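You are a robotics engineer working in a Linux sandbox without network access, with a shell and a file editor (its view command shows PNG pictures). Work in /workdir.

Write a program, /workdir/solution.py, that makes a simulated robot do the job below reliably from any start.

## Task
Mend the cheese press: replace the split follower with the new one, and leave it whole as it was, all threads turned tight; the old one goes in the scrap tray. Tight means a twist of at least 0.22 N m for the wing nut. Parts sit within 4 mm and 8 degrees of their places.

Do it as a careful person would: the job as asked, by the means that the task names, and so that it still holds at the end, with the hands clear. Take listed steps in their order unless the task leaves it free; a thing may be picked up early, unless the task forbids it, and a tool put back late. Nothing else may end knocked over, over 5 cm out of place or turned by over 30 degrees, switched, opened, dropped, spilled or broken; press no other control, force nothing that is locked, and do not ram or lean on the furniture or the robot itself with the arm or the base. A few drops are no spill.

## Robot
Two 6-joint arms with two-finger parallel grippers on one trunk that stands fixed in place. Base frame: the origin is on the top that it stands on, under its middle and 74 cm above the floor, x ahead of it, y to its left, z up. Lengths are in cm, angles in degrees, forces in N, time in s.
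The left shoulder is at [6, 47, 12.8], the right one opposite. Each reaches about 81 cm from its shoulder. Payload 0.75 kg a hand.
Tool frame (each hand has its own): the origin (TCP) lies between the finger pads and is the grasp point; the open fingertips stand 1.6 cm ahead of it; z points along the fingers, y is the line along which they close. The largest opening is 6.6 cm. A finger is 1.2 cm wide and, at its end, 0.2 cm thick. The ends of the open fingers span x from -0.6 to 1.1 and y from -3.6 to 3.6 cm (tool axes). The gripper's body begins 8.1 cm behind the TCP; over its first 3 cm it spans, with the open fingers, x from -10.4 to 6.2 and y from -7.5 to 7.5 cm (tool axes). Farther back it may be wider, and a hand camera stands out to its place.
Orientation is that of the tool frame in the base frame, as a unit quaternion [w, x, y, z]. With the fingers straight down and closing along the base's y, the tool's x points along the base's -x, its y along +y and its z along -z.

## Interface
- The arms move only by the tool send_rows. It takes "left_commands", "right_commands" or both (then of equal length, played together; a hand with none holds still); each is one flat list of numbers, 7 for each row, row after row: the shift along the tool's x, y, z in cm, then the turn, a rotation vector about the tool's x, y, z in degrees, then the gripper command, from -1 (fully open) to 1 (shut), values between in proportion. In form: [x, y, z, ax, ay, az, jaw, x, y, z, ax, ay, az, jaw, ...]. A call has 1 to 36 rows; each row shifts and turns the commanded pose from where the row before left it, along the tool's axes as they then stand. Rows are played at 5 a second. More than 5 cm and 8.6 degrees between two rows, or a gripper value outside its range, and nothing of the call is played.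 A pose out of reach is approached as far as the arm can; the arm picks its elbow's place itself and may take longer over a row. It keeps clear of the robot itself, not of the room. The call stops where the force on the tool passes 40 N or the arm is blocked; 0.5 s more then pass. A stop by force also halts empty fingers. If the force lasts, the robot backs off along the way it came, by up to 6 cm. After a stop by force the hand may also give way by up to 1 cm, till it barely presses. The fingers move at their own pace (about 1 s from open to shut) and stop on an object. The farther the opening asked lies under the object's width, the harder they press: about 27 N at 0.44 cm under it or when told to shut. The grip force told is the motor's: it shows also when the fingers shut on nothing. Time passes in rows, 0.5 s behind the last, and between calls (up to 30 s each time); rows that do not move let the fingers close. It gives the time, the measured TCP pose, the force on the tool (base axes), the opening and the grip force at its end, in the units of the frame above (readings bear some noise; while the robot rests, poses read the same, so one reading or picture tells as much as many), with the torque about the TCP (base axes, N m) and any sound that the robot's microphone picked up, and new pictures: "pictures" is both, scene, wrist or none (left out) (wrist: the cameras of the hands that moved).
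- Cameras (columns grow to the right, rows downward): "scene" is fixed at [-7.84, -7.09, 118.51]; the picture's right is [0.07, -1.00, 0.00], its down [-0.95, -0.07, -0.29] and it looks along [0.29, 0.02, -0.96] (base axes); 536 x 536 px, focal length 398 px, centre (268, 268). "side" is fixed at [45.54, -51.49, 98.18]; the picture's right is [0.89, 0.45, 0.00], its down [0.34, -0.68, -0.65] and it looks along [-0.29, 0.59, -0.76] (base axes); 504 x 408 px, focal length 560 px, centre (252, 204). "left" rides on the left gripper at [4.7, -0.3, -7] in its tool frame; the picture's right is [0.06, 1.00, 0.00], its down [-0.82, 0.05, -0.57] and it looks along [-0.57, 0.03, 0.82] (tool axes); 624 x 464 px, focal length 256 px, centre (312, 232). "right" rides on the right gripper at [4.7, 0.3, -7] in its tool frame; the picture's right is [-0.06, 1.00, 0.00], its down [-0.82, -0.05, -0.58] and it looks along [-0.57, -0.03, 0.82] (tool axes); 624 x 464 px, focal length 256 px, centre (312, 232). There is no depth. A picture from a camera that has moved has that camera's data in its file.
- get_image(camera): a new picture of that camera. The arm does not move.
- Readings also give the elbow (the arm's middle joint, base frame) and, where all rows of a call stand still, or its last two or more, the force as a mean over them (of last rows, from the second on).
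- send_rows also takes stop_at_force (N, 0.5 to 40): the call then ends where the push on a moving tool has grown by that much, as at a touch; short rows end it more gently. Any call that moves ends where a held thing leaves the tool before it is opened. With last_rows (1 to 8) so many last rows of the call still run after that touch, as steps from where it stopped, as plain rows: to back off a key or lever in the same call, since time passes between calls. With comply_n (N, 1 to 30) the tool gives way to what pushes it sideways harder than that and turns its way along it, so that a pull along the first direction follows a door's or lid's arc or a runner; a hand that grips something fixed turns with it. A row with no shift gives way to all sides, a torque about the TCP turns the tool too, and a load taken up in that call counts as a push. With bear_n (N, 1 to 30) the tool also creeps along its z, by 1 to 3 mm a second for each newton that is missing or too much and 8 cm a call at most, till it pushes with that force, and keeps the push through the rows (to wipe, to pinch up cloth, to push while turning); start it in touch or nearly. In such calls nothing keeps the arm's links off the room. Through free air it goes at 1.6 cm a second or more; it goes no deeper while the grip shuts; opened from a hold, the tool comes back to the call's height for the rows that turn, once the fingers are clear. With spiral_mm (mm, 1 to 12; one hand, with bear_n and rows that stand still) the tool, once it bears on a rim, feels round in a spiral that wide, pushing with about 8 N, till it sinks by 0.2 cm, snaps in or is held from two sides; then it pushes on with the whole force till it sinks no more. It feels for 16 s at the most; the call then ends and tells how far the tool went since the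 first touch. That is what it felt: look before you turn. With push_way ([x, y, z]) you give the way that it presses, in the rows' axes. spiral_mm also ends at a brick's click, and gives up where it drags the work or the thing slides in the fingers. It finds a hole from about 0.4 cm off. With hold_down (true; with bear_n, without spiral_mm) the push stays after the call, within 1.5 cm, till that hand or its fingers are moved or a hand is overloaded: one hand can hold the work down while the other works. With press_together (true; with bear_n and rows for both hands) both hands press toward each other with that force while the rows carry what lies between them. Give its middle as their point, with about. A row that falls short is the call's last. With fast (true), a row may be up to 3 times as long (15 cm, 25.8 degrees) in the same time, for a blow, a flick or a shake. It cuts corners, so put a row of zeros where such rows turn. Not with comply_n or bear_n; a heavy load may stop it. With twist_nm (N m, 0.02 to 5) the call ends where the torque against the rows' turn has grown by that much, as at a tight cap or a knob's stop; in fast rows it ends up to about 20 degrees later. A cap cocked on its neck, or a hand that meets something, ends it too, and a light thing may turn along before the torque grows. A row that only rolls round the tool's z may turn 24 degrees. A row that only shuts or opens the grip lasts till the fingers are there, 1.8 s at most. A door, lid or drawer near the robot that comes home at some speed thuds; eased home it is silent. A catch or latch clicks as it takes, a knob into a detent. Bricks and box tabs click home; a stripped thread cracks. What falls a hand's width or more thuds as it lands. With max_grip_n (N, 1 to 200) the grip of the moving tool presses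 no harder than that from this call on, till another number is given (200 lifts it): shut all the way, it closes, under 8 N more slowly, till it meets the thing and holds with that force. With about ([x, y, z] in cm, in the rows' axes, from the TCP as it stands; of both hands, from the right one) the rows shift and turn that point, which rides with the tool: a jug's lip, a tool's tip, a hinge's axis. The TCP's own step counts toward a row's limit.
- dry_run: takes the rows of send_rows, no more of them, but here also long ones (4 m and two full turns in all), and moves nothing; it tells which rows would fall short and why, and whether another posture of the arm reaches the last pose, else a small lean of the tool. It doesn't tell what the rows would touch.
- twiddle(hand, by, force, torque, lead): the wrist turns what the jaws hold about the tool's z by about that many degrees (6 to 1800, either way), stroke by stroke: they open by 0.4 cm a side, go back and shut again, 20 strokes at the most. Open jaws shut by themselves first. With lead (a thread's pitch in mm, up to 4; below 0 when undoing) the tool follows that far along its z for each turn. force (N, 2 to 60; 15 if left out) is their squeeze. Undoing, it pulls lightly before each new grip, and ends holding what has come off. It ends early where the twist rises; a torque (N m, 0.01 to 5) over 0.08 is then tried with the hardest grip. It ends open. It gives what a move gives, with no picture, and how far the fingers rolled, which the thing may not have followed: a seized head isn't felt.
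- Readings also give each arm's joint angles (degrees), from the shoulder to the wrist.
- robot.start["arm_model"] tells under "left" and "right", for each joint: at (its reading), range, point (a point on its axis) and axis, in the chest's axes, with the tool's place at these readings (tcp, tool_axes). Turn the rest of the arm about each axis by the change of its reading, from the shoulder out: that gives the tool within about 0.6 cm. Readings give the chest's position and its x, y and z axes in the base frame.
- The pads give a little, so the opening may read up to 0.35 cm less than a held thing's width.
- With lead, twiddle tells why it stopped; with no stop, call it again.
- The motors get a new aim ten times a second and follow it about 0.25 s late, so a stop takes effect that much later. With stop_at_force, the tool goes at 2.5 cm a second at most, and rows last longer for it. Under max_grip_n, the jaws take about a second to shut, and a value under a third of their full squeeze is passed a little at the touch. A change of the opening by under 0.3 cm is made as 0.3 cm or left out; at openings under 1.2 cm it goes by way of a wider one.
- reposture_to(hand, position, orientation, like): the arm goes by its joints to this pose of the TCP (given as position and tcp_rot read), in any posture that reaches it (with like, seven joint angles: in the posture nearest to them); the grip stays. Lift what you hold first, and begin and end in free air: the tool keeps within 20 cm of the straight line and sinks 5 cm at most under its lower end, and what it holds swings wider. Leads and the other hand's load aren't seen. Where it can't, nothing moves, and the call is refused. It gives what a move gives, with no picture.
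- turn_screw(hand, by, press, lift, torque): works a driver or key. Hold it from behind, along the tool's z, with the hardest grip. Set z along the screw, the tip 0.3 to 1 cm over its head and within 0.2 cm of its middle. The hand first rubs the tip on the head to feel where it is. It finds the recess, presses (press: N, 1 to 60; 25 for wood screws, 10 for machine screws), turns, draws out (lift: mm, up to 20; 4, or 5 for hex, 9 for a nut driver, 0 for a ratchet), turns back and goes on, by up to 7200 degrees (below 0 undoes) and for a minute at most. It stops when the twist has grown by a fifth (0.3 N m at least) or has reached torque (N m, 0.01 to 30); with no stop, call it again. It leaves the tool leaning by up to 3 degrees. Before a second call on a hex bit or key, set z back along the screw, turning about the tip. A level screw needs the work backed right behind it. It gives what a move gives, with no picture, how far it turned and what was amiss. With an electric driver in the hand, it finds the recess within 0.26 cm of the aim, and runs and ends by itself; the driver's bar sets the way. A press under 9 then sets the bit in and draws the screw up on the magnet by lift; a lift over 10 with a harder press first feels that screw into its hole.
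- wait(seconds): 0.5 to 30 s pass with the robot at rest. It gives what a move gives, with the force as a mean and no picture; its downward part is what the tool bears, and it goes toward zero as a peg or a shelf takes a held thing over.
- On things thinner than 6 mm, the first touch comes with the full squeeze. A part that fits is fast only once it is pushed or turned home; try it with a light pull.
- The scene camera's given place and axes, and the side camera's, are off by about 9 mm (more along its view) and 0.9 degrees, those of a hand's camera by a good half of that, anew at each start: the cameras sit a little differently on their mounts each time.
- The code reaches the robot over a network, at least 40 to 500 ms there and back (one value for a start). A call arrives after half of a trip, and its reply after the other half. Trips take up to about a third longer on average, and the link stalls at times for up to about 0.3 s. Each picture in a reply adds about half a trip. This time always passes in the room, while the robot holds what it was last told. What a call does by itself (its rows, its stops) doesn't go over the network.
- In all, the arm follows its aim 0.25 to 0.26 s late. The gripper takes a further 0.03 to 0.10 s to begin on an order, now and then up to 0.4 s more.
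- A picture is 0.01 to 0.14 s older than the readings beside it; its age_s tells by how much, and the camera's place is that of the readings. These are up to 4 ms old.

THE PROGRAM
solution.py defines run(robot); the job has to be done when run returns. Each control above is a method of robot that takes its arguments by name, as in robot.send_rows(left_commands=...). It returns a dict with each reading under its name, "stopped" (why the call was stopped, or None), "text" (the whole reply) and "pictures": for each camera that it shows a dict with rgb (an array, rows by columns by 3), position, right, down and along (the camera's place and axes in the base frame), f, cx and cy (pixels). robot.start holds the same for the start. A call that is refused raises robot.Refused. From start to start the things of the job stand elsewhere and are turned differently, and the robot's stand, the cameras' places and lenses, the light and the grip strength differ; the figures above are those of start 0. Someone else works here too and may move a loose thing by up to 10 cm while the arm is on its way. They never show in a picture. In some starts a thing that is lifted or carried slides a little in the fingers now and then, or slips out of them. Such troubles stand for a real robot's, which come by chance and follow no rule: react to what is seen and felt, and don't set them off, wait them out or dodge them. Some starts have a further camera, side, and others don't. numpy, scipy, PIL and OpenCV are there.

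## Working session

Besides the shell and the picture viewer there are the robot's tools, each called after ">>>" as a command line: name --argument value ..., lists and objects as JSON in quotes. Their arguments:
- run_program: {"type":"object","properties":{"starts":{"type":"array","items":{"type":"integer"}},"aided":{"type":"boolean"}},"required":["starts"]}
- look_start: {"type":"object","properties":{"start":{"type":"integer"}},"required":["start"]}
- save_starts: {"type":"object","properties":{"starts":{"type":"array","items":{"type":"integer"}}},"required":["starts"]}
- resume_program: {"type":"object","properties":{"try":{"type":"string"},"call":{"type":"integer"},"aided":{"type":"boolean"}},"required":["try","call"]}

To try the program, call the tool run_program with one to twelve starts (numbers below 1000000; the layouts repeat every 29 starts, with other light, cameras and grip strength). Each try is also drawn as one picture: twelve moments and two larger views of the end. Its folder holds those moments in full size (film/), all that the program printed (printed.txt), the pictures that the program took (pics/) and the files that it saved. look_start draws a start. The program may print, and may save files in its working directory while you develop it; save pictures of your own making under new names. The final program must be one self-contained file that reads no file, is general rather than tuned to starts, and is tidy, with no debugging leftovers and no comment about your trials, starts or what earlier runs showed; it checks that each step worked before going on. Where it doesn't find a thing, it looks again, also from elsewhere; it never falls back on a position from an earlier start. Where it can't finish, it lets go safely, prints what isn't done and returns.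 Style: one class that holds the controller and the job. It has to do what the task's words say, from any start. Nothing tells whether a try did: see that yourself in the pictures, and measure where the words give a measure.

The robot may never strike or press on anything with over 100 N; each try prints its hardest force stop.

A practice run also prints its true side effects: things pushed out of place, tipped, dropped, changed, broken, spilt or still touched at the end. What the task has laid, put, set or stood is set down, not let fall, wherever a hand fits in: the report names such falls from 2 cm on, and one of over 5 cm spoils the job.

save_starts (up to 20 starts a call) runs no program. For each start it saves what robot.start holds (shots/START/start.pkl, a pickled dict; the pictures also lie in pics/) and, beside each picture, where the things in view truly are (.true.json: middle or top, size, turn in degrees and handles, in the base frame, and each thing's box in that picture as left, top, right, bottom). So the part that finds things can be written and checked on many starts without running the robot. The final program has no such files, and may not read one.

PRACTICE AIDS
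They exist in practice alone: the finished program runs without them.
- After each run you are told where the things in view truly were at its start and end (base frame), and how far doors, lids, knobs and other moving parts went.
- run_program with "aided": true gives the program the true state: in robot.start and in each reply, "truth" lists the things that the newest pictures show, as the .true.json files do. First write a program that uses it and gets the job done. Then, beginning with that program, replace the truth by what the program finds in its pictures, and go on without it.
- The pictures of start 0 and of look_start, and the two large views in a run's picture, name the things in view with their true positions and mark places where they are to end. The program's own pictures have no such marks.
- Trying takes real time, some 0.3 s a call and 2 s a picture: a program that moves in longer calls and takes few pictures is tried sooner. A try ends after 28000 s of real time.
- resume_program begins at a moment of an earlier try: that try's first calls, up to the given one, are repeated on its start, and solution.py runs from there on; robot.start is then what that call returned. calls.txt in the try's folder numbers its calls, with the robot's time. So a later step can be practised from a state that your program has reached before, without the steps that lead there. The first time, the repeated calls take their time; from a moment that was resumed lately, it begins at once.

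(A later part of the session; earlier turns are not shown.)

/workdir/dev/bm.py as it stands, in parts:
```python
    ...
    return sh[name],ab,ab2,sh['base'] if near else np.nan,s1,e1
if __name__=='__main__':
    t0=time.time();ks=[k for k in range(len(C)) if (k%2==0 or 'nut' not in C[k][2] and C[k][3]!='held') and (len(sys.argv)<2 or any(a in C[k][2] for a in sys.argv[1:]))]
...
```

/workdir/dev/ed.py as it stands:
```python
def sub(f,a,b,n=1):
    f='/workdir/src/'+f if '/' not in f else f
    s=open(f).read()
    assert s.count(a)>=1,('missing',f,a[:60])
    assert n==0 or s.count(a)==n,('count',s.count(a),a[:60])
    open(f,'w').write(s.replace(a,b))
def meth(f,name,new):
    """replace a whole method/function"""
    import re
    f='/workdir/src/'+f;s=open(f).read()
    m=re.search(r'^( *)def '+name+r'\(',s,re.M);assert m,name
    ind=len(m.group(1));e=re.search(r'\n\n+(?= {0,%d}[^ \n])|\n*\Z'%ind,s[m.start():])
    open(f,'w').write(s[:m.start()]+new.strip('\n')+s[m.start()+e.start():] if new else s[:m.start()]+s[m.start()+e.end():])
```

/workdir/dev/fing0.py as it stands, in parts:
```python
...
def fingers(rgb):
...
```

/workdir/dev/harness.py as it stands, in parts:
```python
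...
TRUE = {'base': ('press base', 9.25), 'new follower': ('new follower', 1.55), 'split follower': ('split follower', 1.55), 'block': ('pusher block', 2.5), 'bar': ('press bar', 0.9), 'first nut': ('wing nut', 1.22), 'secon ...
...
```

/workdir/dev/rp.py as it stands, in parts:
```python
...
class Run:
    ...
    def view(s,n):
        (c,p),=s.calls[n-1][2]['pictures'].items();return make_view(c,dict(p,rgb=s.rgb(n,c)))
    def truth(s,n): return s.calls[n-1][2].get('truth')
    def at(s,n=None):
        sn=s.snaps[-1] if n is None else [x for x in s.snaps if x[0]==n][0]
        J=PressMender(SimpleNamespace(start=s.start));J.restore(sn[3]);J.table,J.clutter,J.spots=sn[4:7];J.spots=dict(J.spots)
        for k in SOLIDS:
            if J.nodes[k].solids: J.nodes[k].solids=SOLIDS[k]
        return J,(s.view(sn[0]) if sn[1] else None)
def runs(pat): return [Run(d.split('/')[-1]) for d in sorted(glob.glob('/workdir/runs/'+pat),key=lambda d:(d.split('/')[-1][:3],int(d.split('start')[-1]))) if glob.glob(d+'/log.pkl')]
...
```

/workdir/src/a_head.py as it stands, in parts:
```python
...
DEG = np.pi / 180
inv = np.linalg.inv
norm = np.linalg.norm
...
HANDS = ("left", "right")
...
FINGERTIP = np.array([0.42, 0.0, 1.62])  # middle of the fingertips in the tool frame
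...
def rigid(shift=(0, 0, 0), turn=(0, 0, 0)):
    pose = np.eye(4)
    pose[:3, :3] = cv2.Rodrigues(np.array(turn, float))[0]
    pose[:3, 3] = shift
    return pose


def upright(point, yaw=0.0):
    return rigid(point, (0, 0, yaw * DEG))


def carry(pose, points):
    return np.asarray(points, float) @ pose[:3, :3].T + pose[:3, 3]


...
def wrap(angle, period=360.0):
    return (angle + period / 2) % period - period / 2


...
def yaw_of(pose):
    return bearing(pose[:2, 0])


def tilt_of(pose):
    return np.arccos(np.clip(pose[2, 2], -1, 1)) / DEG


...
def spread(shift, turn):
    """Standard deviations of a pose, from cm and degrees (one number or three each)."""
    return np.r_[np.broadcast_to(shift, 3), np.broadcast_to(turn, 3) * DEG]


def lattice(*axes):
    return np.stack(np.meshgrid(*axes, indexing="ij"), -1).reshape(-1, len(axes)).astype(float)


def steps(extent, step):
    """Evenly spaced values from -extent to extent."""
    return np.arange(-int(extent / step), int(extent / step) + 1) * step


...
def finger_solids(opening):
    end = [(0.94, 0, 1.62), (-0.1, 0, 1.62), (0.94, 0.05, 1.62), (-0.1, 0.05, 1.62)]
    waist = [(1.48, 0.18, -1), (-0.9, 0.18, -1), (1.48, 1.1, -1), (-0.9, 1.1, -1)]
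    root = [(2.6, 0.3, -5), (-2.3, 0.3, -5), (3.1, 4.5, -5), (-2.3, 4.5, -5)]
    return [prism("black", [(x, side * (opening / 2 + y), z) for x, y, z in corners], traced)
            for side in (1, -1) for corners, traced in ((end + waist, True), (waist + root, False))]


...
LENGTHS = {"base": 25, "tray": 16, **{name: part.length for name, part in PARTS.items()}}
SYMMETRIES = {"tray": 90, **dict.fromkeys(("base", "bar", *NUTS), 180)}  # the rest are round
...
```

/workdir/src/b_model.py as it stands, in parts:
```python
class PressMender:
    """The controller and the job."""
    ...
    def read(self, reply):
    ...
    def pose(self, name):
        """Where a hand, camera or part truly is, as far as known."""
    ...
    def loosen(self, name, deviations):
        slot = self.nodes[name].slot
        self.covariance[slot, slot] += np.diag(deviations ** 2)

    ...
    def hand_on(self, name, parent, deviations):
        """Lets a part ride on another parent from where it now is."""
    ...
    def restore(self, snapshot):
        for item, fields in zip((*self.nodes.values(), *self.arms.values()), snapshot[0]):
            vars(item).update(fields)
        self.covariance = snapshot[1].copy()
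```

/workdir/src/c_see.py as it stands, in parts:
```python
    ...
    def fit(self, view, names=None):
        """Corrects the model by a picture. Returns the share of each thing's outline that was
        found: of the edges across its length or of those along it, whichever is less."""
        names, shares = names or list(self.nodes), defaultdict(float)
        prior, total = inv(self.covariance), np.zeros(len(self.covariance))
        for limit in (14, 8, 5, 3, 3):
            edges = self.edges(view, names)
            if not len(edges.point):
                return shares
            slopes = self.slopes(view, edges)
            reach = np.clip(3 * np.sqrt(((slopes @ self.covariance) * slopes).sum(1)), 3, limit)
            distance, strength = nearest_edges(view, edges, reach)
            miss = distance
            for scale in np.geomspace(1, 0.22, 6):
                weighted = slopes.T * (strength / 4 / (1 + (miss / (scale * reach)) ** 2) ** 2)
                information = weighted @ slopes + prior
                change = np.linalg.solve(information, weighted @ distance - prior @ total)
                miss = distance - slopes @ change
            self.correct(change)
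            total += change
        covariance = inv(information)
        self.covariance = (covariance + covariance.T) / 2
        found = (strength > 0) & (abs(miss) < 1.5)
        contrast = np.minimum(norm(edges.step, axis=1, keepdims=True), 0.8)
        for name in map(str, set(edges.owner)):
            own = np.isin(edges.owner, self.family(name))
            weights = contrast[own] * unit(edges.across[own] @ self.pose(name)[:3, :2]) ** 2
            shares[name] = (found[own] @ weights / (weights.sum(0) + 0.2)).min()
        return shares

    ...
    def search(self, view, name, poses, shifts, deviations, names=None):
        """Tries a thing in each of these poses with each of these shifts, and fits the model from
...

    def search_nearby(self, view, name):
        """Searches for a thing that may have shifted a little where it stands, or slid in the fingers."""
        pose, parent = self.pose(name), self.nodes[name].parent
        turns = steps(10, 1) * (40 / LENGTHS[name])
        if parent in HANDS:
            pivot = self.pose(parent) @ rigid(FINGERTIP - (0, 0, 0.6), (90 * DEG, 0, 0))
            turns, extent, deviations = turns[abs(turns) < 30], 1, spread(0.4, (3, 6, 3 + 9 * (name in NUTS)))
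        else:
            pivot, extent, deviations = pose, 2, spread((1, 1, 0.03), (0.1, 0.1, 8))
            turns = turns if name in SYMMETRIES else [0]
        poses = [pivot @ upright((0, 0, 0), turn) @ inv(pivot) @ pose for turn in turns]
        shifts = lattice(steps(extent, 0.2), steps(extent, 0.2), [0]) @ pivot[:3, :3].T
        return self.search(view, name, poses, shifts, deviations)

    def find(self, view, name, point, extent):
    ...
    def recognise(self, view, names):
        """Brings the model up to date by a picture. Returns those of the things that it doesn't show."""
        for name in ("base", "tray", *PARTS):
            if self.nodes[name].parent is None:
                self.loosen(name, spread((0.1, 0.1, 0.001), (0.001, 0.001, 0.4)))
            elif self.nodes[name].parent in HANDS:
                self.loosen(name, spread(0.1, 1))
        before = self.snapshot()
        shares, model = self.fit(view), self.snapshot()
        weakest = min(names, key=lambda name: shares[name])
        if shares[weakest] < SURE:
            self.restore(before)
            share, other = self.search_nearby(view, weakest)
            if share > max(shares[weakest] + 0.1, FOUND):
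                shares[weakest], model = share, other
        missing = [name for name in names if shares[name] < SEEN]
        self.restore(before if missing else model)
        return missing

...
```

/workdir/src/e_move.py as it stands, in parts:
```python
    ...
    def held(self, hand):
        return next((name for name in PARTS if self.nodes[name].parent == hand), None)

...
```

```bash
cd /workdir && for r in runs/013_*; do echo "== $r"; grep -B1 SEARCH $r/printed.txt | grep -v '^--' | cut -c1-230 | grep -A1 -E 'FIT.*(put|take)' | grep -v '^--' | head -8; done 2>/dev/null | head -100
```

```text
== runs/013_start29
  FIT 258 bring/put {'base': 0.55, 'pan': 0.6, 'right': 0.89, 'split ': 0.93, 'tray': 0.0}  | base [ 0.32  0.56 -0.05] y0.3 | split follower [0.99 0.07 0.1 ] tilt 1.3/1 | tray [ 1.03 -0.75 -0.  ]
  SEARCH 258 bring/put/search_nearby tray 0.82  | tray [ 1.05  0.13 -0.  ] | base [ 0.34  0.56 -0.05] y0.4
  FIT 307 bring/put {'base': 0.89, 'block': 0.55, 'first ': 0.89, 'left': 0.76, 'mould': 0.92, 'new fo': 0.79, 'pan': 0.96, 'second': 0.83, 'split ': 0.96, 'tray': 0.89}  | base [ 0.59  0.04 -0.05] y0.5 | block [0.63 0.   0.16] ti
  SEARCH 307 bring/put/search_nearby block 0.56  | block [0.62 0.   0.17] tilt 1.7/2 | base [ 0.59  0.04 -0.05] y0.5
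  FIT 309 bring/put {'base': 0.87, 'block': 0.52, 'first ': 0.94, 'left': 0.7, 'mould': 0.82, 'new fo': 0.84, 'pan': 0.84, 'second': 0.78, 'split ': 0.93, 'tray': 0.85}  | base [ 0.58  0.05 -0.05] y0.5 | block [0.55 0.05 0.25] til
  SEARCH 309 bring/put/search_nearby block 0.54  | block [0.55 0.05 0.25] tilt 0.2/1 | base [ 0.58  0.05 -0.05] y0.5
  FIT 314 bring/put {'base': 0.83, 'block': 0.48, 'first ': 0.9, 'left': 0.69, 'mould': 0.82, 'new fo': 0.34, 'pan': 0.85, 'second': 0.83, 'split ': 0.95, 'tray': 0.81}  | base [ 0.58  0.07 -0.05] y0.5 | block [0.63 0.1  0.25] til
  SEARCH 314 bring/put/search_nearby block 0.43  | block [0.62 0.05 0.22] tilt 2.0/1 | base [ 0.58  0.07 -0.05] y0.5
== runs/013_start30
  FIT 205 bring/take {'bar': 0.58, 'base': 0.86, 'block': 0.82, 'left': 0.97, 'mould': 0.91, 'new fo': 0.65, 'split ': 0.74, 'tray': 0.85}  | bar [0.13 0.03 0.02] y0.0 | base [ 0.13  0.02 -0.05] y-0.1 | block [0.14 0.03 0.  ] | mo
  SEARCH 205 bring/take/search_nearby bar 0.88  | bar [ 0.14 -0.17  0.02] y-0.1 | base [ 0.15  0.02 -0.05] y0.0
  FIT 248 bring/take {'bar': 0.0, 'base': 0.53, 'block': 0.0, 'mould': 0.39, 'right': 0.45, 'second': 0.64, 'split ': 0.59}  | bar [ 0.36 -0.04 -0.  ] y0.7 | base [ 0.09  0.03 -0.05] y0.5 | block [ 0.14 -0.08 -0.01] | mould [0.1  
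  SEARCH 248 bring/take/search_nearby split follower 0.58  | split follower [ 0.15  0.01 -0.1 ] tilt 0.5/1 | base [ 0.08  0.04 -0.05] y0.5
  FIT 251 bring/put {'base': 0.59, 'block': 0.65, 'mould': 0.02, 'new fo': 0.74, 'pan': 0.8, 'right': 0.6, 'split ': 0.67, 'tray': 0.0}  | base [ 0.12  0.01 -0.05] y0.4 | block [ 0.13 -0.06 -0.01] | mould [0.14 0.04 0.01] | new fo
  SEARCH 251 bring/put/search_nearby tray 0.85  | tray [ 0.09  0.04 -0.01] | base [ 0.12  0.01 -0.05] y0.4
  FIT 256 bring/put {'bar': 0.0, 'base': 0.63, 'block': 0.44, 'mould': 0.02, 'new fo': 0.69, 'pan': 0.82, 'right': 0.89, 'second': 0.57, 'split ': 0.06, 'tray': 0.39}  | bar [ 0.39 -0.03 -0.  ] y0.7 | base [ 0.1   0.01 -0.05] y0.3
  SEARCH 256 bring/put/search_nearby split follower 0.93  | split follower [ 0.24  0.3  -0.07] | base [ 0.11  0.02 -0.05] y0.3
== runs/013_start31
  FIT 185 bring/take {'bar': 0.59, 'base': 0.82, 'block': 0.82, 'first ': 0.68, 'mould': 0.81, 'new fo': 0.99, 'pan': 0.63, 'right': 0.94, 'second': 0.59, 'split ': 0.67}  | bar [-0.15 -0.07  0.01] y1.3 | base [-0.15 -0.08 -0.05] 
  SEARCH 185 bring/take/search_nearby second nut 0.85  | second nut [-0.01  0.06 -0.02] y-0.4 | base [-0.17 -0.09 -0.05] y0.1
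  FIT 252 bring/put {'bar': 0.64, 'base': 0.74, 'mould': 0.81, 'new fo': 0.64, 'pan': 0.67, 'right': 0.81, 'split ': 0.96, 'tray': 0.0}  | bar [-0.42 -0.02 -0.05] y0.2 | base [-0.09 -0.1  -0.05] y0.1 | mould [-0.09 -0.08  0.02] | 
  SEARCH 252 bring/put/search_nearby tray 0.95  | tray [-0.03  0.   -0.01] | base [-0.09 -0.1  -0.05] y0.1
  FIT 297 bring/take {'bar': 0.85, 'base': 0.68, 'block': 0.05, 'left': 0.96, 'mould': 0.6, 'new fo': 0.84, 'pan': 0.6, 'second': 0.86, 'split ': 0.92, 'tray': 0.81}  | bar [-0.45  0.12 -0.06] y0.3 | base [-0.15 -0.1  -0.05] y0.5 
  SEARCH 297 bring/take/search_nearby block 0.17  | block [-2.52 -6.08  0.02] | base [-0.14 -0.1  -0.05] y0.5
  FIT 316 bring/put {'base': 0.87, 'block': 0.58, 'left': 0.67, 'mould': 0.81, 'new fo': 0.81, 'pan': 0.83, 'second': 0.67, 'split ': 0.98, 'tray': 0.91}  | base [-0.22  0.02 -0.05] y0.4 | block [-0.22  0.13  0.21] | mould [-0.22 
  SEARCH 316 bring/put/search_nearby block 0.60  | block [-0.22  0.13  0.2 ] | base [-0.22  0.02 -0.05] y0.4
== runs/013_start32
  FIT 102 bring/put {'first ': 0.52, 'left': 0.73, 'new fo': 0.0}  | first nut [ 0.45 -0.05 -0.12] y8.7 | new follower [ 0.29 -0.42 -0.05]
  SEARCH 102 bring/put/search_nearby first nut 0.74  | first nut [ 0.65 -0.4  -0.44] y1.7 tilt 23.7/0 | base [ 0.14 -0.23 -0.05] y-0.2
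  FIT 111 bring/put {'first ': 0.49, 'left': 0.77}  | first nut [ 0.74 -0.45 -0.3 ] y12.8 tilt 0.2/19
  SEARCH 111 bring/put/search_nearby first nut 0.65  | first nut [ 0.92 -0.75 -1.08] y6.7 tilt 16.7/19 | base [ 0.14 -0.25 -0.05] y-0.2
  FIT 113 bring/put {'first ': 0.57, 'left': 0.69}  | first nut [ 0.77 -0.42 -1.23] y7.1 tilt 0.1/3
  SEARCH 113 bring/put/search_nearby first nut 0.80  | first nut [ 0.46 -0.05 -0.1 ] y0.7 tilt 3.5/3 | base [ 0.14 -0.25 -0.05] y-0.2
  FIT 200 bring/put {'base': 0.0, 'left': 0.73, 'second': 0.56}  | base [ 0.06 -0.37 -0.05] y0.1 | second nut [ 0.32 -0.15  0.15] y8.2 tilt 0.7/3
  SEARCH 200 bring/put/search_nearby second nut 0.69  | second nut [ 0.66 -0.11 -0.13] y0.5 tilt 20.2/3 | base [ 0.06 -0.37 -0.05] y0.1
== runs/013_start33
  FIT 182 bring/take {'bar': 0.91, 'base': 0.82, 'block': 0.58, 'first ': 0.62, 'mould': 0.86, 'new fo': 0.26, 'pan': 0.37, 'right': 0.96, 'second': 0.54, 'split ': 0.78}  | bar [ 0.17 -0.14  0.01] y0.9 | base [ 0.16 -0.12 -0.05] 
  SEARCH 182 bring/take/search_nearby second nut 0.86  | second nut [ 0.18 -0.09 -0.03] y0.4 | base [ 0.15 -0.11 -0.05] y-0.2
  FIT 200 bring/take {'bar': 0.53, 'base': 0.76, 'block': 0.88, 'first ': 0.74, 'mould': 0.65, 'new fo': 0.91, 'pan': 0.48, 'right': 0.8, 'split ': 0.8, 'tray': 0.78}  | bar [-0.02  0.02  0.01] y0.1 | base [-0.02  0.03 -0.05] y-0.
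  SEARCH 200 bring/take/search_nearby bar 0.77  | bar [-0.03  0.1   0.01] y-0.1 | base [-0.03  0.03 -0.05] y-0.6
  FIT 240 bring/take {'bar': 0.62, 'base': 0.79, 'left': 0.62, 'mould': 0.34, 'pan': 0.6, 'second': 0.95, 'split ': 0.43}  | bar [ 0.35  0.04 -0.02] y0.4 | base [ 0.11  0.27 -0.05] y0.2 | mould [0.11 0.26 0.04] | second nut [ 0.02
  SEARCH 240 bring/take/search_nearby split follower 0.45  | split follower [0.05 0.16 0.03] tilt 4.5/0 | base [ 0.11  0.27 -0.05] y0.2
  FIT 242 bring/put {'bar': 0.0, 'base': 0.13, 'left': 0.85, 'mould': 0.1, 'second': 0.05, 'split ': 0.97, 'tray': 0.43}  | bar [ 0.36  0.03 -0.02] y0.4 | base [ 0.15  0.27 -0.05] y0.1 | mould [0.15 0.26 0.04] | second nut [ 0.05 
  SEARCH 242 bring/put/search_nearby tray 0.68  | tray [ 0.16  0.11 -0.02] | base [ 0.1   0.24 -0.05] y0.2
== runs/013_start34
  FIT 187 bring/take {'bar': 0.88, 'base': 0.81, 'block': 0.74, 'mould': 0.72, 'pan': 0.43, 'right': 0.92, 'second': 0.57, 'split ': 0.59, 'tray': 0.68}  | bar [-0.16  0.22  0.01] y0.9 | base [-0.15  0.23 -0.05] y-0.1 | block [-0.
  SEARCH 187 bring/take/search_nearby second nut 0.79  | second nut [-0.17  0.22 -0.03] y-0.1 | base [-0.17  0.24 -0.05] y-0.2
  FIT 227 bring/take {'bar': 0.71, 'base': 0.82, 'block': 0.59, 'mould': 0.86, 'pan': 0.48, 'right': 0.7, 'second': 0.6, 'split ': 0.84, 'tray': 0.57}  | bar [ 0.06  0.39 -0.01] y-0.4 | base [ 0.05  0.4  -0.05] y-0.1 | block [ 0.0
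  SEARCH 227 bring/take/search_nearby block 0.69  | block [ 0.04  0.38 -0.03] tilt 2.1/1 | base [ 0.05  0.4  -0.05] y-0.1
  FIT 247 bring/put {'base': 0.0, 'left': 0.76, 'second': 0.3, 'split ': 0.41, 'tray': 0.32}  | base [ 0.12  0.15 -0.05] y-0.0 | second nut [0.2  0.07 0.03] y-0.6 | split follower [ 0.1  -0.21 -0.01] tilt 1.0/1 | tray [ 0.17  0.72
  SEARCH 247 bring/put/search_nearby tray 0.31  | tray [ 0.21  0.47 -0.01] | base [ 0.13  0.14 -0.05] y-0.0
  FIT 529 bring/take {'right': 0.99, 'second': 0.0, 'tray': 0.0}  | second nut [-2.97 -4.43 -0.  ] y6.8 | tray [0.63 0.88 0.  ]
  SEARCH 529 bring/take/search_nearby second nut 0.13  | second nut [-1.86 -3.04 -0.  ] y-1.0 | base [ 0.15  0.25 -0.04] y-0.7
== runs/013_start38
  FIT 247 bring/take {'bar': 0.72, 'base': 0.63, 'mould': 0.28, 'right': 0.71, 'split ': 0.54}  | bar [ 0.7  -0.15  0.  ] y0.2 | base [ 0.79 -0.16 -0.05] y0.1 | mould [ 0.81 -0.14  0.03] | split follower [ 0.79  0.12 -0.09] tilt 1
  SEARCH 247 bring/take/search_nearby split follower 0.53  | split follower [ 0.79  0.12 -0.1 ] tilt 1.1/0 | base [ 0.79 -0.16 -0.05] y0.1
  FIT 259 bring/take {'base': 0.75, 'new fo': 0.82, 'pan': 0.51, 'right': 0.99, 'split ': 0.44, 'tray': 0.84}  | base [ 0.71 -0.01 -0.05] y0.2 | new follower [ 0.82 -0.11 -0.05] | split follower [ -5.71 -15.55  -8.95] | tray [ 0.6
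  SEARCH 259 bring/take/search_nearby split follower 0.51  | split follower [ -6.48 -15.84  -8.95] | base [ 0.71 -0.01 -0.05] y0.2
  FIT 261 bring/take {'base': 0.69, 'new fo': 0.6, 'pan': 0.0, 'right': 0.97, 'split ': 0.38, 'tray': 0.21}  | base [ 0.75  0.01 -0.05] y0.2 | new follower [ 0.87 -0.12 -0.05] | split follower [ -5.74 -15.58  -8.95] | tray [ 0.66 
  SEARCH 261 bring/take/search_nearby split follower 0.50  | split follower [ -6.73 -15.79  -8.95] | base [ 0.74  0.01 -0.05] y0.2
  FIT 270 bring/take {'base': 0.52, 'new fo': 0.83, 'pan': 0.55, 'right': 0.99, 'split ': 0.25, 'tray': 0.89}  | base [ 0.52 -0.15 -0.05] y0.6 | new follower [ 0.78 -0.16 -0.05] | split follower [ -6.91 -16.11  -8.95] | tray [ 0.6
  SEARCH 270 bring/take/search_nearby split follower 0.35  | split follower [ -6.77 -16.04  -8.95] | base [ 0.52 -0.16 -0.05] y0.6
== runs/013_start39
  FIT 180 bring/take {'bar': 0.67, 'base': 0.83, 'block': 0.47, 'first ': 0.44, 'mould': 0.78, 'new fo': 0.76, 'pan': 0.44, 'right': 0.92, 'second': 0.59, 'split ': 0.64}  | bar [-0.61 -0.03  0.  ] y0.2 | base [-0.69  0.1  -0.05] 
  SEARCH 180 bring/take/search_nearby second nut 0.85  | second nut [-0.64  0.06 -0.03] y-0.2 | base [-0.7   0.12 -0.05] y0.2
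  FIT 190 bring/put {'right': 0.7, 'second': 0.58}  | second nut [-0.42  0.06  0.2 ] y6.9 tilt 0.9/4
  SEARCH 190 bring/put/search_nearby second nut 0.75  | second nut [-0.2   0.2   0.11] y-0.7 tilt 19.3/4 | base [-0.66  0.14 -0.05] y0.3
  FIT 192 bring/put {'right': 0.44, 'second': 0.32}  | second nut [-0.11  0.02  0.08] y13.5 tilt 0.8/1
  SEARCH 192 bring/put/search_nearby second nut 0.50  | second nut [-0.03  0.16 -0.07] y6.3 tilt 2.3/1 | base [-0.66  0.14 -0.05] y0.3
  FIT 195 bring/put {'right': 0.94, 'second': 0.55}  | second nut [-0.1   0.1   0.03] y6.4
  SEARCH 195 bring/put/search_nearby second nut 0.85  | second nut [-0.19  0.12  0.04] y-0.7 | base [-0.66  0.15 -0.05] y0.3
== runs/013_start41
  FIT 246 bring/take {'bar': 0.35, 'base': 0.83, 'block': 0.86, 'left': 0.95, 'mould': 0.89, 'pan': 0.87, 'second': 0.68, 'split ': 0.55}  | bar [ 0.23 -0.04  0.02] y-0.6 | base [ 0.26  0.12 -0.05] y-0.3 | block [-0.07 -0.01  0.03
  SEARCH 246 bring/take/search_nearby split follower 0.86  | split follower [0.17 0.09 0.05] | base [ 0.23  0.18 -0.05] y-0.3
  FIT 256 bring/take {'bar': 0.48, 'base': 0.8, 'block': 0.65, 'left': 0.66, 'mould': 0.58, 'pan': 0.92, 'split ': 0.52}  | bar [ 0.17 -0.04  0.02] y-0.7 | base [ 0.26  0.09 -0.05] y-0.6 | block [-0.04 -0.    0.03] | mould [0.25 0
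  SEARCH 256 bring/take/search_nearby split follower 0.87  | split follower [ 0.27  0.08 -0.09] tilt 1.1/0 | base [ 0.26  0.09 -0.05] y-0.6
  FIT 258 bring/put {'bar': 0.77, 'base': 0.01, 'left': 0.88, 'mould': 0.0, 'split ': 0.89, 'tray': 0.38}  | bar [ 0.13 -0.07  0.02] y-0.7 | base [ 0.27  0.06 -0.05] y-0.6 | mould [0.26 0.07 0.03] | split follower [ 0.5   0.04 -0.
  SEARCH 258 bring/put/search_nearby tray 0.64  | tray [ 0.56  0.08 -0.01] | base [ 0.28  0.05 -0.05] y-0.6
  FIT 294 bring/take {'bar': 0.71, 'base': 0.75, 'block': 0.05, 'mould': 0.0, 'right': 0.97, 'second': 0.57}  | bar [ 0.17 -0.13  0.03] y-0.6 | base [ 0.2   0.03 -0.05] y-0.3 | block [ 7.68 -1.38  0.04] | mould [0.19 0.04 0.04] | 
  SEARCH 294 bring/take/search_nearby block 0.17  | block [6.81 1.18 0.04] | base [ 0.2   0.02 -0.05] y-0.3
== runs/013_start46
  FIT 205 bring/take {'bar': 0.57, 'base': 0.83, 'block': 0.83, 'left': 0.92, 'mould': 0.77, 'new fo': 0.88, 'pan': 0.83, 'second': 0.7, 'split ': 0.81, 'tray': 0.61}  | bar [0.39 0.11 0.02] y-0.2 | base [ 0.29  0.11 -0.05] y-0.3 
  SEARCH 205 bring/take/search_nearby bar 0.95  | bar [ 0.34 -0.06  0.02] y-0.3 | base [ 0.29  0.13 -0.05] y-0.2
  FIT 212 bring/put {'bar': 0.46, 'base': 0.0, 'left': 0.75, 'pan': 0.0, 'tray': 0.0}  | bar [ 0.3  -0.36 -0.11] y-0.6 tilt 0.9/1 | base [ 0.69  0.05 -0.05] y-0.7 | tray [ 0.33  0.18 -0.  ]
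  SEARCH 212 bring/put/search_nearby bar 0.50  | bar [ 0.66 -0.   -0.15] y-0.2 tilt 2.7/1 | base [ 0.69  0.05 -0.05] y-0.7
  FIT 241 bring/take {'bar': 0.49, 'base': 0.8, 'first ': 0.61, 'mould': 0.81, 'pan': 0.93, 'right': 0.93, 'split ': 0.59}  | bar [ 0.55 -0.27 -0.02] y-0.7 | base [ 0.55 -0.1  -0.05] y-0.4 | first nut [ 0.53 -0.03  0.02] y-0.7 | m
  SEARCH 241 bring/take/search_nearby split follower 0.85  | split follower [ 0.58 -0.12  0.05] | base [ 0.55 -0.1  -0.05] y-0.4
  FIT 249 bring/take {'bar': 0.41, 'base': 0.83, 'mould': 0.77, 'pan': 0.92, 'right': 0.66, 'split ': 0.59}  | bar [ 0.6  -0.17 -0.02] y-0.7 | base [ 0.55 -0.11 -0.05] y-0.1 | mould [ 0.57 -0.08  0.03] | split follower [ 0.62 -0.0
  SEARCH 249 bring/take/search_nearby split follower 0.65  | split follower [ 0.62 -0.09 -0.09] | base [ 0.55 -0.11 -0.05] y-0.1
== runs/013_start50
  FIT 203 bring/take {'bar': 0.56, 'base': 0.76, 'first ': 0.73, 'left': 0.8, 'mould': 0.77, 'second': 0.4, 'split ': 0.64, 'tray': 0.0}  | bar [-0.51 -0.29  0.05] y1.2 | base [-0.63 -0.31 -0.05] y0.5 | first nut [-0.62 -0.    0. 
  SEARCH 203 bring/take/search_nearby bar 0.67  | bar [-1.27  0.07  0.11] y0.8 tilt 1.1/0 | base [-0.63 -0.31 -0.05] y0.5
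  FIT 205 bring/put {'bar': 0.51, 'first ': 0.26, 'left': 0.68, 'new fo': 0.93, 'second': 0.43}  | bar [-0.47  0.95  0.36] y0.7 tilt 1.1/1 | first nut [-0.63 -0.01  0.  ] y0.6 | new follower [-0.05 -0.06 -0.05] | second nut [-0.38
  SEARCH 205 bring/put/search_nearby bar 0.75  | bar [-0.55 -0.04 -0.05] y0.7 tilt 1.1/1 | base [-0.64 -0.3  -0.05] y0.5
  FIT 251 bring/take {'base': 0.0, 'new fo': 0.6, 'right': 0.99, 'split ': 0.54}  | base [-0.69 -0.05 -0.05] y0.1 | new follower [-0.12  0.09 -0.05] | split follower [-0.44  0.07 -0.06]
  SEARCH 251 bring/take/search_nearby split follower 0.79  | split follower [-0.06  0.09 -0.07] | base [-0.82 -0.01 -0.05] y0.1
  FIT 262 bring/put {'bar': 0.0, 'base': 0.45, 'first ': 0.18, 'mould': 0.0, 'pan': 0.45, 'right': 0.86, 'split ': 0.99, 'tray': 0.32}  | bar [-0.67  0.29  0.  ] y1.4 | base [-0.72  0.03 -0.05] y0.3 | first nut [-0.61  0.12  0.01]
  SEARCH 262 bring/put/search_nearby tray 0.86  | tray [ 0.08 -0.04  0.  ] | base [-0.73  0.04 -0.05] y0.3
== runs/013_start55
```

```bash
cd /workdir && cat dev/rp.py dev/ds.py dev/show.sh dev/tl.py dev/ov.py
```

```text
"""Offline access to logged runs."""
import glob,pickle,sys,time,json
from lv import grid,zoom
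exec(''.join(open(f).read() for f in sorted(glob.glob('/workdir/src/[a-z]_*.py'))))
exec(open('/workdir/dev/harness.py').read())
class Run:
    def __init__(s,name):
        s.dir=sorted(glob.glob('/workdir/runs/'+name))[0];s.name=s.dir.split('/')[-1]
        s.start,s.calls,s.snaps,s.after=(*pickle.load(open(s.dir+'/log.pkl','rb')),{})[:4]
    def rgb(s,n,c):
        fs=sorted(glob.glob(f'{s.dir}/pics/*_{c}.png'),key=lambda f:int(f.split('/')[-1].split('_')[0]))
        return cv2.imread(fs[sum(c in x[2]['pictures'] for x in s.calls[:n])])[...,::-1].copy()
    def view(s,n):
        (c,p),=s.calls[n-1][2]['pictures'].items();return make_view(c,dict(p,rgb=s.rgb(n,c)))
    def truth(s,n): return s.calls[n-1][2].get('truth')
    def at(s,n=None):
        sn=s.snaps[-1] if n is None else [x for x in s.snaps if x[0]==n][0]
        J=PressMender(SimpleNamespace(start=s.start));J.restore(sn[3]);J.table,J.clutter,J.spots=sn[4:7];J.spots=dict(J.spots)
        for k in SOLIDS:
            if J.nodes[k].solids: J.nodes[k].solids=SOLIDS[k]
        return J,(s.view(sn[0]) if sn[1] else None)
def runs(pat): return [Run(d.split('/')[-1]) for d in sorted(glob.glob('/workdir/runs/'+pat),key=lambda d:(d.split('/')[-1][:3],int(d.split('start')[-1]))) if glob.glob(d+'/log.pkl')]
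def draw(J,v,sc=1,crop=None,txt=None,names=None):
    im=zoom((v.image-15).clip(0,255).astype(np.uint8),sc,crop,txt);o=np.array(crop[:2]) if crop else 0
    for p in (J.edges(v,names or list(J.nodes)).pixel-o+.5)*sc-.5: cv2.circle(im,tuple((p*16).round().astype(int)),12,(0,255,255),-1,cv2.LINE_AA,4)
    return im
from rp import *
def cases(pats=('008*[12][23]','012*')):
    """(run, call, part, state) for looks with a part right under the hand"""
    out=[]
    for p in pats:
      for R in runs(p):
        J=PressMender(SimpleNamespace(start=R.start))
        for sn in R.snaps:
            if sn[1] not in HANDS or 'survey' in sn[2] or 'turn_nut' in sn[2] or 'bring' not in sn[2] and 'take' not in sn[2] and 'put' not in sn[2]: continue
            J.restore(sn[3]);ns=[n for n in PARTS if norm((J.position(n)-J.position(sn[1]))[:2])<3]
            if not ns or (R.name=='012_start29' and sn[0]>297) or (R.name=='012_start50' and sn[0]>240): continue
            n=max(ns,key=lambda n:J.position(n)[2]);par=J.nodes[n].parent
            out.append((R,sn[0],n,'held' if par in HANDS else par or 'table'))
    return out
#!/bin/bash
# show.sh run from to [name]
python3 - "$@" <<'PY'
import sys,re,glob
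run,a,b=sys.argv[1],int(sys.argv[2]),int(sys.argv[3]);names=sys.argv[4:];n=0
for l in open(glob.glob('/workdir/runs/'+run)[0]+'/printed.txt'):
    l=l.rstrip();m=re.match(r' *(?:FIT )?(\d+) ',l)
    if m: n=int(m.group(1))
    if not a<=n<=b or not l.strip(): continue
    if 'FIT' in l:
        p=l.split(' | ');d=eval(p[0][p[0].index('{'):])
        l=p[0][:p[0].index('{')]+' '.join(f'{k[:5].strip()}:{v*100:.0f}' for k,v in d.items())+' '+' '.join(x for x in p[1:] if x.startswith(tuple(names+['base'])))
    print(re.sub(r' +',' ',l).replace('bring/','').replace('[ ','[').replace(' ]',']'))
PY
from rp import *
# tl.py run from to thing
R=Run(sys.argv[1]);a,b=int(sys.argv[2]),int(sys.argv[3])
import re
for i,(name,kw,o,wh) in enumerate(R.calls[a-1:b],a):
    if name!='send_rows': continue
    h='left' if 'left_commands' in kw else 'right';p=np.array(o[h+'_position']);T=o.get('truth') or []
    rows=np.array(kw[h+'_commands']).reshape(-1,7)
    s=' | '.join('%s %s %.0f t%s'%(t['name'].split()[-1][:3],t['centre'],t['yaw'],t['tilt']) for t in T if any(n in t['name'] for n in sys.argv[4:]) and 'centre' in t)
    snd=[l for l in o['text'].split('\n') if 'sound' in l or 'heard' in l]
    print(re.sub(' +',' ',' '.join(map(str,(i,'/'.join(w[:5] for w in wh.split('/')[-2:]),h[0],'%.0f'%rows[:,5].sum(),p.round(1),'F',np.round(o[h+'_wrist_force']).astype(int),'T',o[h+'_ft_torque'][2],'w',o[h+'_gripper_width'],'|',s,(o['stopped'] or '')[:90],*snd)))).replace('[ ','[').replace(',',''))
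from rp import *
# ov.py cols run:call,call ...   overlay of the model as the run had it after that picture
ims=[]
for a in sys.argv[2:]:
    r,ns=a.split(':');R=Run(r)
    for n in map(int,ns.split(',')):
        J,v=R.at(n)
        if n in R.after: J.restore(R.after[n])
        else: J.recognise(v,[v.eye.split()[0]])
        ims.append(cv2.resize(draw(J,v,1,None,f'{r} {n}'),(468,348),interpolation=cv2.INTER_AREA))
grid(ims,int(sys.argv[1]))
```

```bash
cd /workdir/dev && cat > carry.py <<'EOF'
"""Replay of the estimator over carry segments that end on the press: error of part relative to its seat at the entry look"""
from rp import *
import multiprocessing as mp
cv2.setNumThreads(1)
def segments(pats):
    out=[]
    for p in pats:
      for R in runs(p):
        J=PressMender(SimpleNamespace(start=R.start));prev=None;cur=None
        for sn in R.snaps:
            if sn[1] not in HANDS: continue
            J.restore(sn[3]);h=J.held(sn[1])
            if h and cur is None: cur=[R,h,prev,[sn[0]],[sn[2]]]
            elif h: cur[3].append(sn[0]);cur[4].append(sn[2])
            elif cur:
                if J.nodes[cur[1]].parent=='base' and cur[1]!='split follower': out.append(cur)
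                cur=None
            prev=sn[0]
    return out
def tr(R,n,J,name,key=None):
    T=R.truth(n);c=carry(J.pose(name),(0,0,TRUE[name][1]));ts=[t for t in T if t['name']==TRUE[name][0]]
    if not ts: return np.full(3,np.nan),np.nan
    t=min(ts,key=lambda t:norm(t['centre']-c));return c-t['centre'],wrap(yaw_of(J.pose(name))-t['yaw'],180)
def replay(seg,slide=0,upto=2):
    R,name,n0,ns,wh=seg;J,v=R.at(n0);hand=v.eye.split()[0];J.recognise(v,[name]);J.pick_up(name,hand) if hasattr(J,'pick_up') else J.hand_on(name,hand,spread(.1,2));k=0;out=[]
    for n in range(n0+1,ns[-1]+1):
        if R.calls[n-1][0]=='send_rows': J.read(R.calls[n-1][2]);continue
        J.nodes[hand].solids=finger_solids(J.arms[hand].opening);put='put' in wh[ns.index(n)];k+=put
        if put and k==1 and slide: J.nodes[name].local=J.nodes[name].local@rigid((0,0,slide))
        miss=J.recognise(R.view(n),[name,'base'] if put and k<3 else [name])
        if put:
            (a,ya),(b,yb)=tr(R,n,J,name),tr(R,n,J,'base');out.append(np.r_[a-b,ya-yb,tilt_of(J.pose(name)),len(miss)])
            if k==upto: break
    return out[-1]
S=segments(['013*','012*'])
def one(k): return replay(S[k],float(sys.argv[1]) if len(sys.argv)>1 else 0)
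if __name__=='__main__':
    t0=time.time()
    with mp.Pool(2) as p: o=np.array(p.map(one,range(len(S))))
    for nm in ('new','block','bar','nut'):
        m=[nm in s[1] for s in S];x=o[m];d=norm(x[:,:2],axis=1);w=np.nanargmax(d)
        print('%-6s%3d xy'%(nm,len(x)),np.nanpercentile(d,[50,90,100]),'z',np.nanpercentile(x[:,2],[0,50,100]),'yaw',np.nanpercentile(abs(x[:,3]),[50,100]) if nm in('bar','nut') else '','tilt',np.percentile(x[:,4],[50,100]),'missing',x[:,5].sum(),[(s[0].name,s[2]) for s in S if nm in s[1]][w])
    print(time.time()-t0)
EOF
export OMP_NUM_THREADS=1; python3 carry.py
```

```text
new    13 xy [0.08 0.18 0.21] z [-0.02  0.05  0.13] yaw  tilt [0.27 1.4 ] missing 0.0 ('013_start55', 254)
block  13 xy [0.07 0.18 0.28] z [-3.83  0.19  0.3 ] yaw  tilt [ 0.25 10.09] missing 1.0 ('012_start29', 273)
bar    12 xy [0.17 0.85 8.71] z [-2.    0.08  0.18] yaw [0.14 0.93] tilt [0.34 1.32] missing 2.0 ('012_start29', 298)
nut    25 xy [0.18 0.58 1.38] z [-2.51  0.09  0.26] yaw [ 0.47 18.45] tilt [ 0.41 24.23] missing 2.0 ('012_start47', 339)
64.55934023857117
```

```bash
cd /workdir && cp -r src src_bak_013 && cd src && PYTHONPATH=../dev python3 - <<'EOF'
from ed import *
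sub('c_see.py','self.loosen(name, spread(0.1, 1))','self.loosen(name, spread((0.03, 0.03, 0.15), (0.5, 0.5, 20 / LENGTHS[name])))')
sub('c_see.py','shares[name] = (found[own] @ weights / (weights.sum(0) + 0.2)).min()','shares[name] = ((found[own] @ weights + 1) / (weights.sum(0) + 3)).min()')
meth('c_see.py','search_nearby','''
    def search_nearby(self, view, name):
        """Searches for a thing that may have shifted a little where it stands, or slid in the fingers."""
        pose, parent = self.pose(name), self.nodes[name].parent
        pivot, turns = pose, steps(10, 1) * (40 / LENGTHS[name]) if name in SYMMETRIES else [0]
        if parent in HANDS:
            shifts, deviations = lattice([0], [0], steps(1.5, 0.15)), spread((0.15, 0.15, 0.4), (1, 1, 6))
            if name == "bar":
                pivot = self.pose(parent) @ rigid(FINGERTIP - (0, 0, 0.6), (90 * DEG, 0, 0))
        else:
            shifts, deviations = lattice(steps(2, 0.2), steps(2, 0.2), [0]), spread((1, 1, 0.03), (0.1, 0.1, 8))
        poses = [pivot @ upright((0, 0, 0), turn) @ inv(pivot) @ pose for turn in turns]
        return self.search(view, name, poses, shifts, deviations)
''')
EOF
cd ../dev && sed -i "s/^S=segments.*/S=[s for s in segments(['013*','012*']) if not(s[0].name=='012_start29' and s[2]>260)]/" carry.py && cat >> carry.py <<'EOF'
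    for s,x in zip(S,o):
        if norm(x[:2])>.2 or x[5] or abs(x[2])>.35: print(s[0].name,s[2],s[1],x)
EOF
export OMP_NUM_THREADS=1; python3 carry.py
```

```text
new    13 xy [0.08 0.18 0.21] z [-0.01  0.05  0.14] yaw  tilt [0.33 1.44] missing 0.0 ('013_start55', 254)
block  12 xy [0.08 0.13 0.19] z [0.   0.19 0.32] yaw  tilt [0.28 1.73] missing 0.0 ('013_start30', 316)
bar    11 xy [0.15 0.22 0.26] z [-1.16  0.12  0.18] yaw [0.13 1.84] tilt [0.27 6.06] missing 0.0 ('012_start47', 317)
nut    23 xy [0.16 0.25 0.53] z [-3.18  0.09  0.26] yaw [ 0.46 42.66] tilt [ 0.23 19.27] missing 3.0 ('012_start47', 339)
59.55732798576355
013_start32 195 second nut [ 0.09  0.13  0.18 10.78 19.27  1.  ]
013_start34 432 first nut [-0.12 -0.23  0.18  0.59  0.13  0.  ]
013_start34 543 second nut [-0.22 -0.04  0.06  0.11  0.14  0.  ]
013_start41 332 bar [-0.03  0.2   0.05 -0.13  0.31  0.  ]
013_start50 352 first nut [ 0.   -0.25  0.26 -0.54  0.4   0.  ]
013_start50 441 second nut [ 0.11  0.21  0.07 -0.46  0.16  0.  ]
013_start55 254 new follower [ -0.08  -0.19   0.05 -59.39   0.05   0.  ]
013_start55 401 first nut [-0.2   0.09  0.07  0.5   0.34  0.  ]
012_start47 317 bar [-0.26  0.02 -1.16  1.84  6.06  0.  ]
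012_start47 339 first nut [  0.     0.53  -3.06 -42.66   0.7    1.  ]
012_start47 433 second nut [-0.11  0.07 -0.93 -1.79  1.82  0.  ]
012_start48 307 bar [ 0.11 -0.19  0.09 -0.36  0.43  0.  ]
012_start48 329 first nut [ 0.07  0.08 -3.04 -2.22  1.79  0.  ]
012_start48 420 second nut [-0.08  0.19 -3.18 16.    1.61  1.  ]
```

```bash
cd /workdir/dev && python3 - <<'EOF'
from rp import *
R=Run('013_start50')
for t in R.truth(358): print(t)
EOF
./show.sh 012_start48 329 337 first; ./show.sh 013_start32 193 206 second
```

```text
{'name': 'press base', 'centre': [6.8, 21.6, 9.3], 'size': [25.0, 16.0, 18.5], 'yaw': 154.0, 'tilt': 0, 'foot_top_z': [0.0, 18.5]}
{'name': 'whey pan', 'centre': [6.8, 21.6, 3.8], 'size': [13.2, 13.2, 1.6], 'yaw': 154.0, 'tilt': 0, 'foot_top_z': [3.0, 4.6]}
{'name': 'cheese mould', 'centre': [6.8, 21.6, 7.4], 'size': [11.2, 11.2, 8.0], 'yaw': 154.0, 'tilt': 0, 'foot_top_z': [3.4, 11.4]}
{'name': 'new follower', 'centre': [6.8, 21.5, 10.5], 'size': [10.0, 10.0, 3.1], 'yaw': -75.0, 'tilt': 0, 'foot_top_z': [9.0, 12.1]}
{'name': 'pusher block', 'centre': [6.7, 21.5, 12.7], 'size': [4.8, 4.8, 5.0], 'yaw': 148.0, 'tilt': 0, 'foot_top_z': [10.2, 15.2]}
{'name': 'press bar', 'centre': [6.7, 21.7, 16.1], 'size': [24.4, 3.2, 1.8], 'yaw': 154.0, 'tilt': 0, 'foot_top_z': [15.2, 17.0]}
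{'name': 'wing nut', 'centre': [27.3, 19.0, 1.2], 'size': [4.4, 1.8, 2.5], 'yaw': -28.0, 'tilt': 0, 'foot_top_z': [0.0, 2.5]}
{'name': 'wing nut', 'centre': [-2.2, 26.1, 20.2], 'size': [4.4, 1.8, 2.5], 'yaw': -15.0, 'tilt': 1, 'foot_top_z': [18.9, 21.5]}
{'name': 'split follower', 'centre': [3.8, -18.2, 2.0], 'size': [10.0, 10.0, 3.1], 'yaw': -62.0, 'tilt': 0, 'foot_top_z': [0.4, 3.5]}
{'name': 'scrap', 'top': [4.0, -18.0, 0.4], 'size': [15.4, 15.4], 'yaw': 90.0}
{'name': 'leaflet', 'centre': [-19.9, 1.4, 13.3], 'size': [42.0, 19.3, 26.5], 'yaw': 90.0, 'tilt': 0, 'foot_top_z': [0.0, 26.5]}
 FIT 329 take/look base:67 first:89 left:98 base [0.05 -0.18 -0.05] y1.0 first nut [0.39 0.09 -0.01] y0.8
330 t635 take/settle/move l 4 [19.47 35.52 1.97] F [0.2 0.3 2.4] Tz -0.04 w 4.42
331 t636 take/settle/move l 3 [19.45 35.46 1.74] F [0.6 0.4 -0.8] Tz -0.06 w 4.42
 SETTLED [-0.04 -0.03 -0.08] [0.03 -0.09 -0.13]
332 t638 take/grip l 2 [19.46 35.45 1.74] F [-0.7 1.4 0.6] Tz -0.04 w 1.68
333 t640 take/rise/move l 7 [19.45 35.44 3.63] F [4.6 -3. -3.7] Tz -0.05 w 1.68
 FIT 334 take/look base:61 first:93 left:77 base [0.01 -0.24 -0.05] y0.7 first nut [0.37 0.09 0.02] y0.8 tilt 1.2/1
335 t647 put/reach/travel l 25 [3.45 28.61 21.92] F [-0.3 -3.1 3.4] Tz 0.01 w 1.68
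 FIT 336 put/look bar:64 base:91 block:70 first:78 left:83 mould:66 new f:93 pan:43 secon:41 tray:100 base [0.04 -0.05 -0.05] y0.7 first nut [0.06 -0.1 0.08] y0.5 tilt 0.4/1
337 t649 put/settle/move l 3 [3.59 29.01 20.68] F [-1.2 -2.4 1.4] Tz 0.0 w 1.68
 SETTLED [0.07 0.04 -0.09] [0.12 0.36 -0.09]
193 t342 take/settle/move l 4 [16.85 13.23 19.45] F [0.2 0.3 -1.1] Tz 0.0 w 4.39
 SETTLED [0. -0.05 0.02] [-0.02 -0.03 -0.39]
194 t344 take/grip l 2 [16.85 13.24 19.44] F [0.9 -3.2 1.1] Tz 0.0 w 1.69
 FIT 195 take bar:73 base:70 first:83 left:89 mould:53 pan:33 secon:79 split:38 tray:81 base [0.21 -0.19 -0.05] y-0.2 second nut [0.27 -0.17 -0.03] y0.2
196 t346 take/rise/move l 7 [16.83 13.25 21.54] F [-2. 4.3 -5.6] Tz -0.03 w 1.69
 FIT 197 take bar:61 base:72 block:7 first:84 left:89 mould:53 pan:41 secon:80 split:87 tray:93 base [0.22 -0.22 -0.05] y-0.2 second nut [0.27 -0.07 0.16] y-0.2 tilt 1.5/0
 FIT 198 take bar:63 base:70 block:7 first:83 left:92 mould:52 pan:41 secon:89 split:87 tray:93 base [0.23 -0.23 -0.05] y-0.1 second nut [0.27 -0.05 0.18] y-0.3 tilt 2.1/0
199 t353 put/reach/travel l 28 [20.06 35.92 5.13] F [-2.6 1.3 0.5] Tz -0.03 w 1.66
 FIT 200 put base:0 left:73 secon:56 base [0.06 -0.37 -0.05] y0.1 second nut [0.32 -0.15 0.15] y8.2 tilt 0.7/3
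 SEARCH 200 put/search_nearby second nut 0.69 | second nut [0.66 -0.11 -0.13] y0.5 tilt 20.2/3 | base [0.06 -0.37 -0.05] y0.1
201 t357 put/move l 11 [19.9 36.21 1.91] F [0.4 0.7 -0.5] Tz -0.11 w 1.58
 FIT 202 put left:48 secon:28 second nut [0.61 -0.31 -0.06] y10.8 tilt 0.6/8
 SEARCH 202 put/search_nearby second nut 0.48 | second nut [-0.25 -0.26 -0.14] y6.3 tilt 20.2/8 | base [0.06 -0.37 -0.05] y0.1
203 t359 put/move l 6 [19.96 36.2 1.95] F [3.3 -2.9 -1.7] Tz -0.03 w 1.58
 FIT 204 put left:59 secon:48 second nut [-0.32 -0.25 -0.24] y6.8 tilt 16.9/11
 SEARCH 204 put/search_nearby second nut 0.48 | second nut [0.73 -0.22 -0.79] y7.2 tilt 10.1/11 | base [0.06 -0.37 -0.05] y0.1
205 t360 put/move l 5 [19.95 36.22 1.94] F [4.5 -3.6 0.4] Tz 0.0 w 1.58
 FIT 206 put left:58 secon:50 second nut [-0.41 -0.22 -0.34] y6.7 tilt 16.6/11
 SEARCH 206 put/search_nearby second nut 0.49 | second nut [-0.28 -0.19 -0.38] y8.1 tilt 19.9/11 | base [0.06 -0.37 -0.05] y0.1
!!!! Setback 206 the second nut doesn't go down into its place
Setback: the second nut doesn't go down into its place.
```

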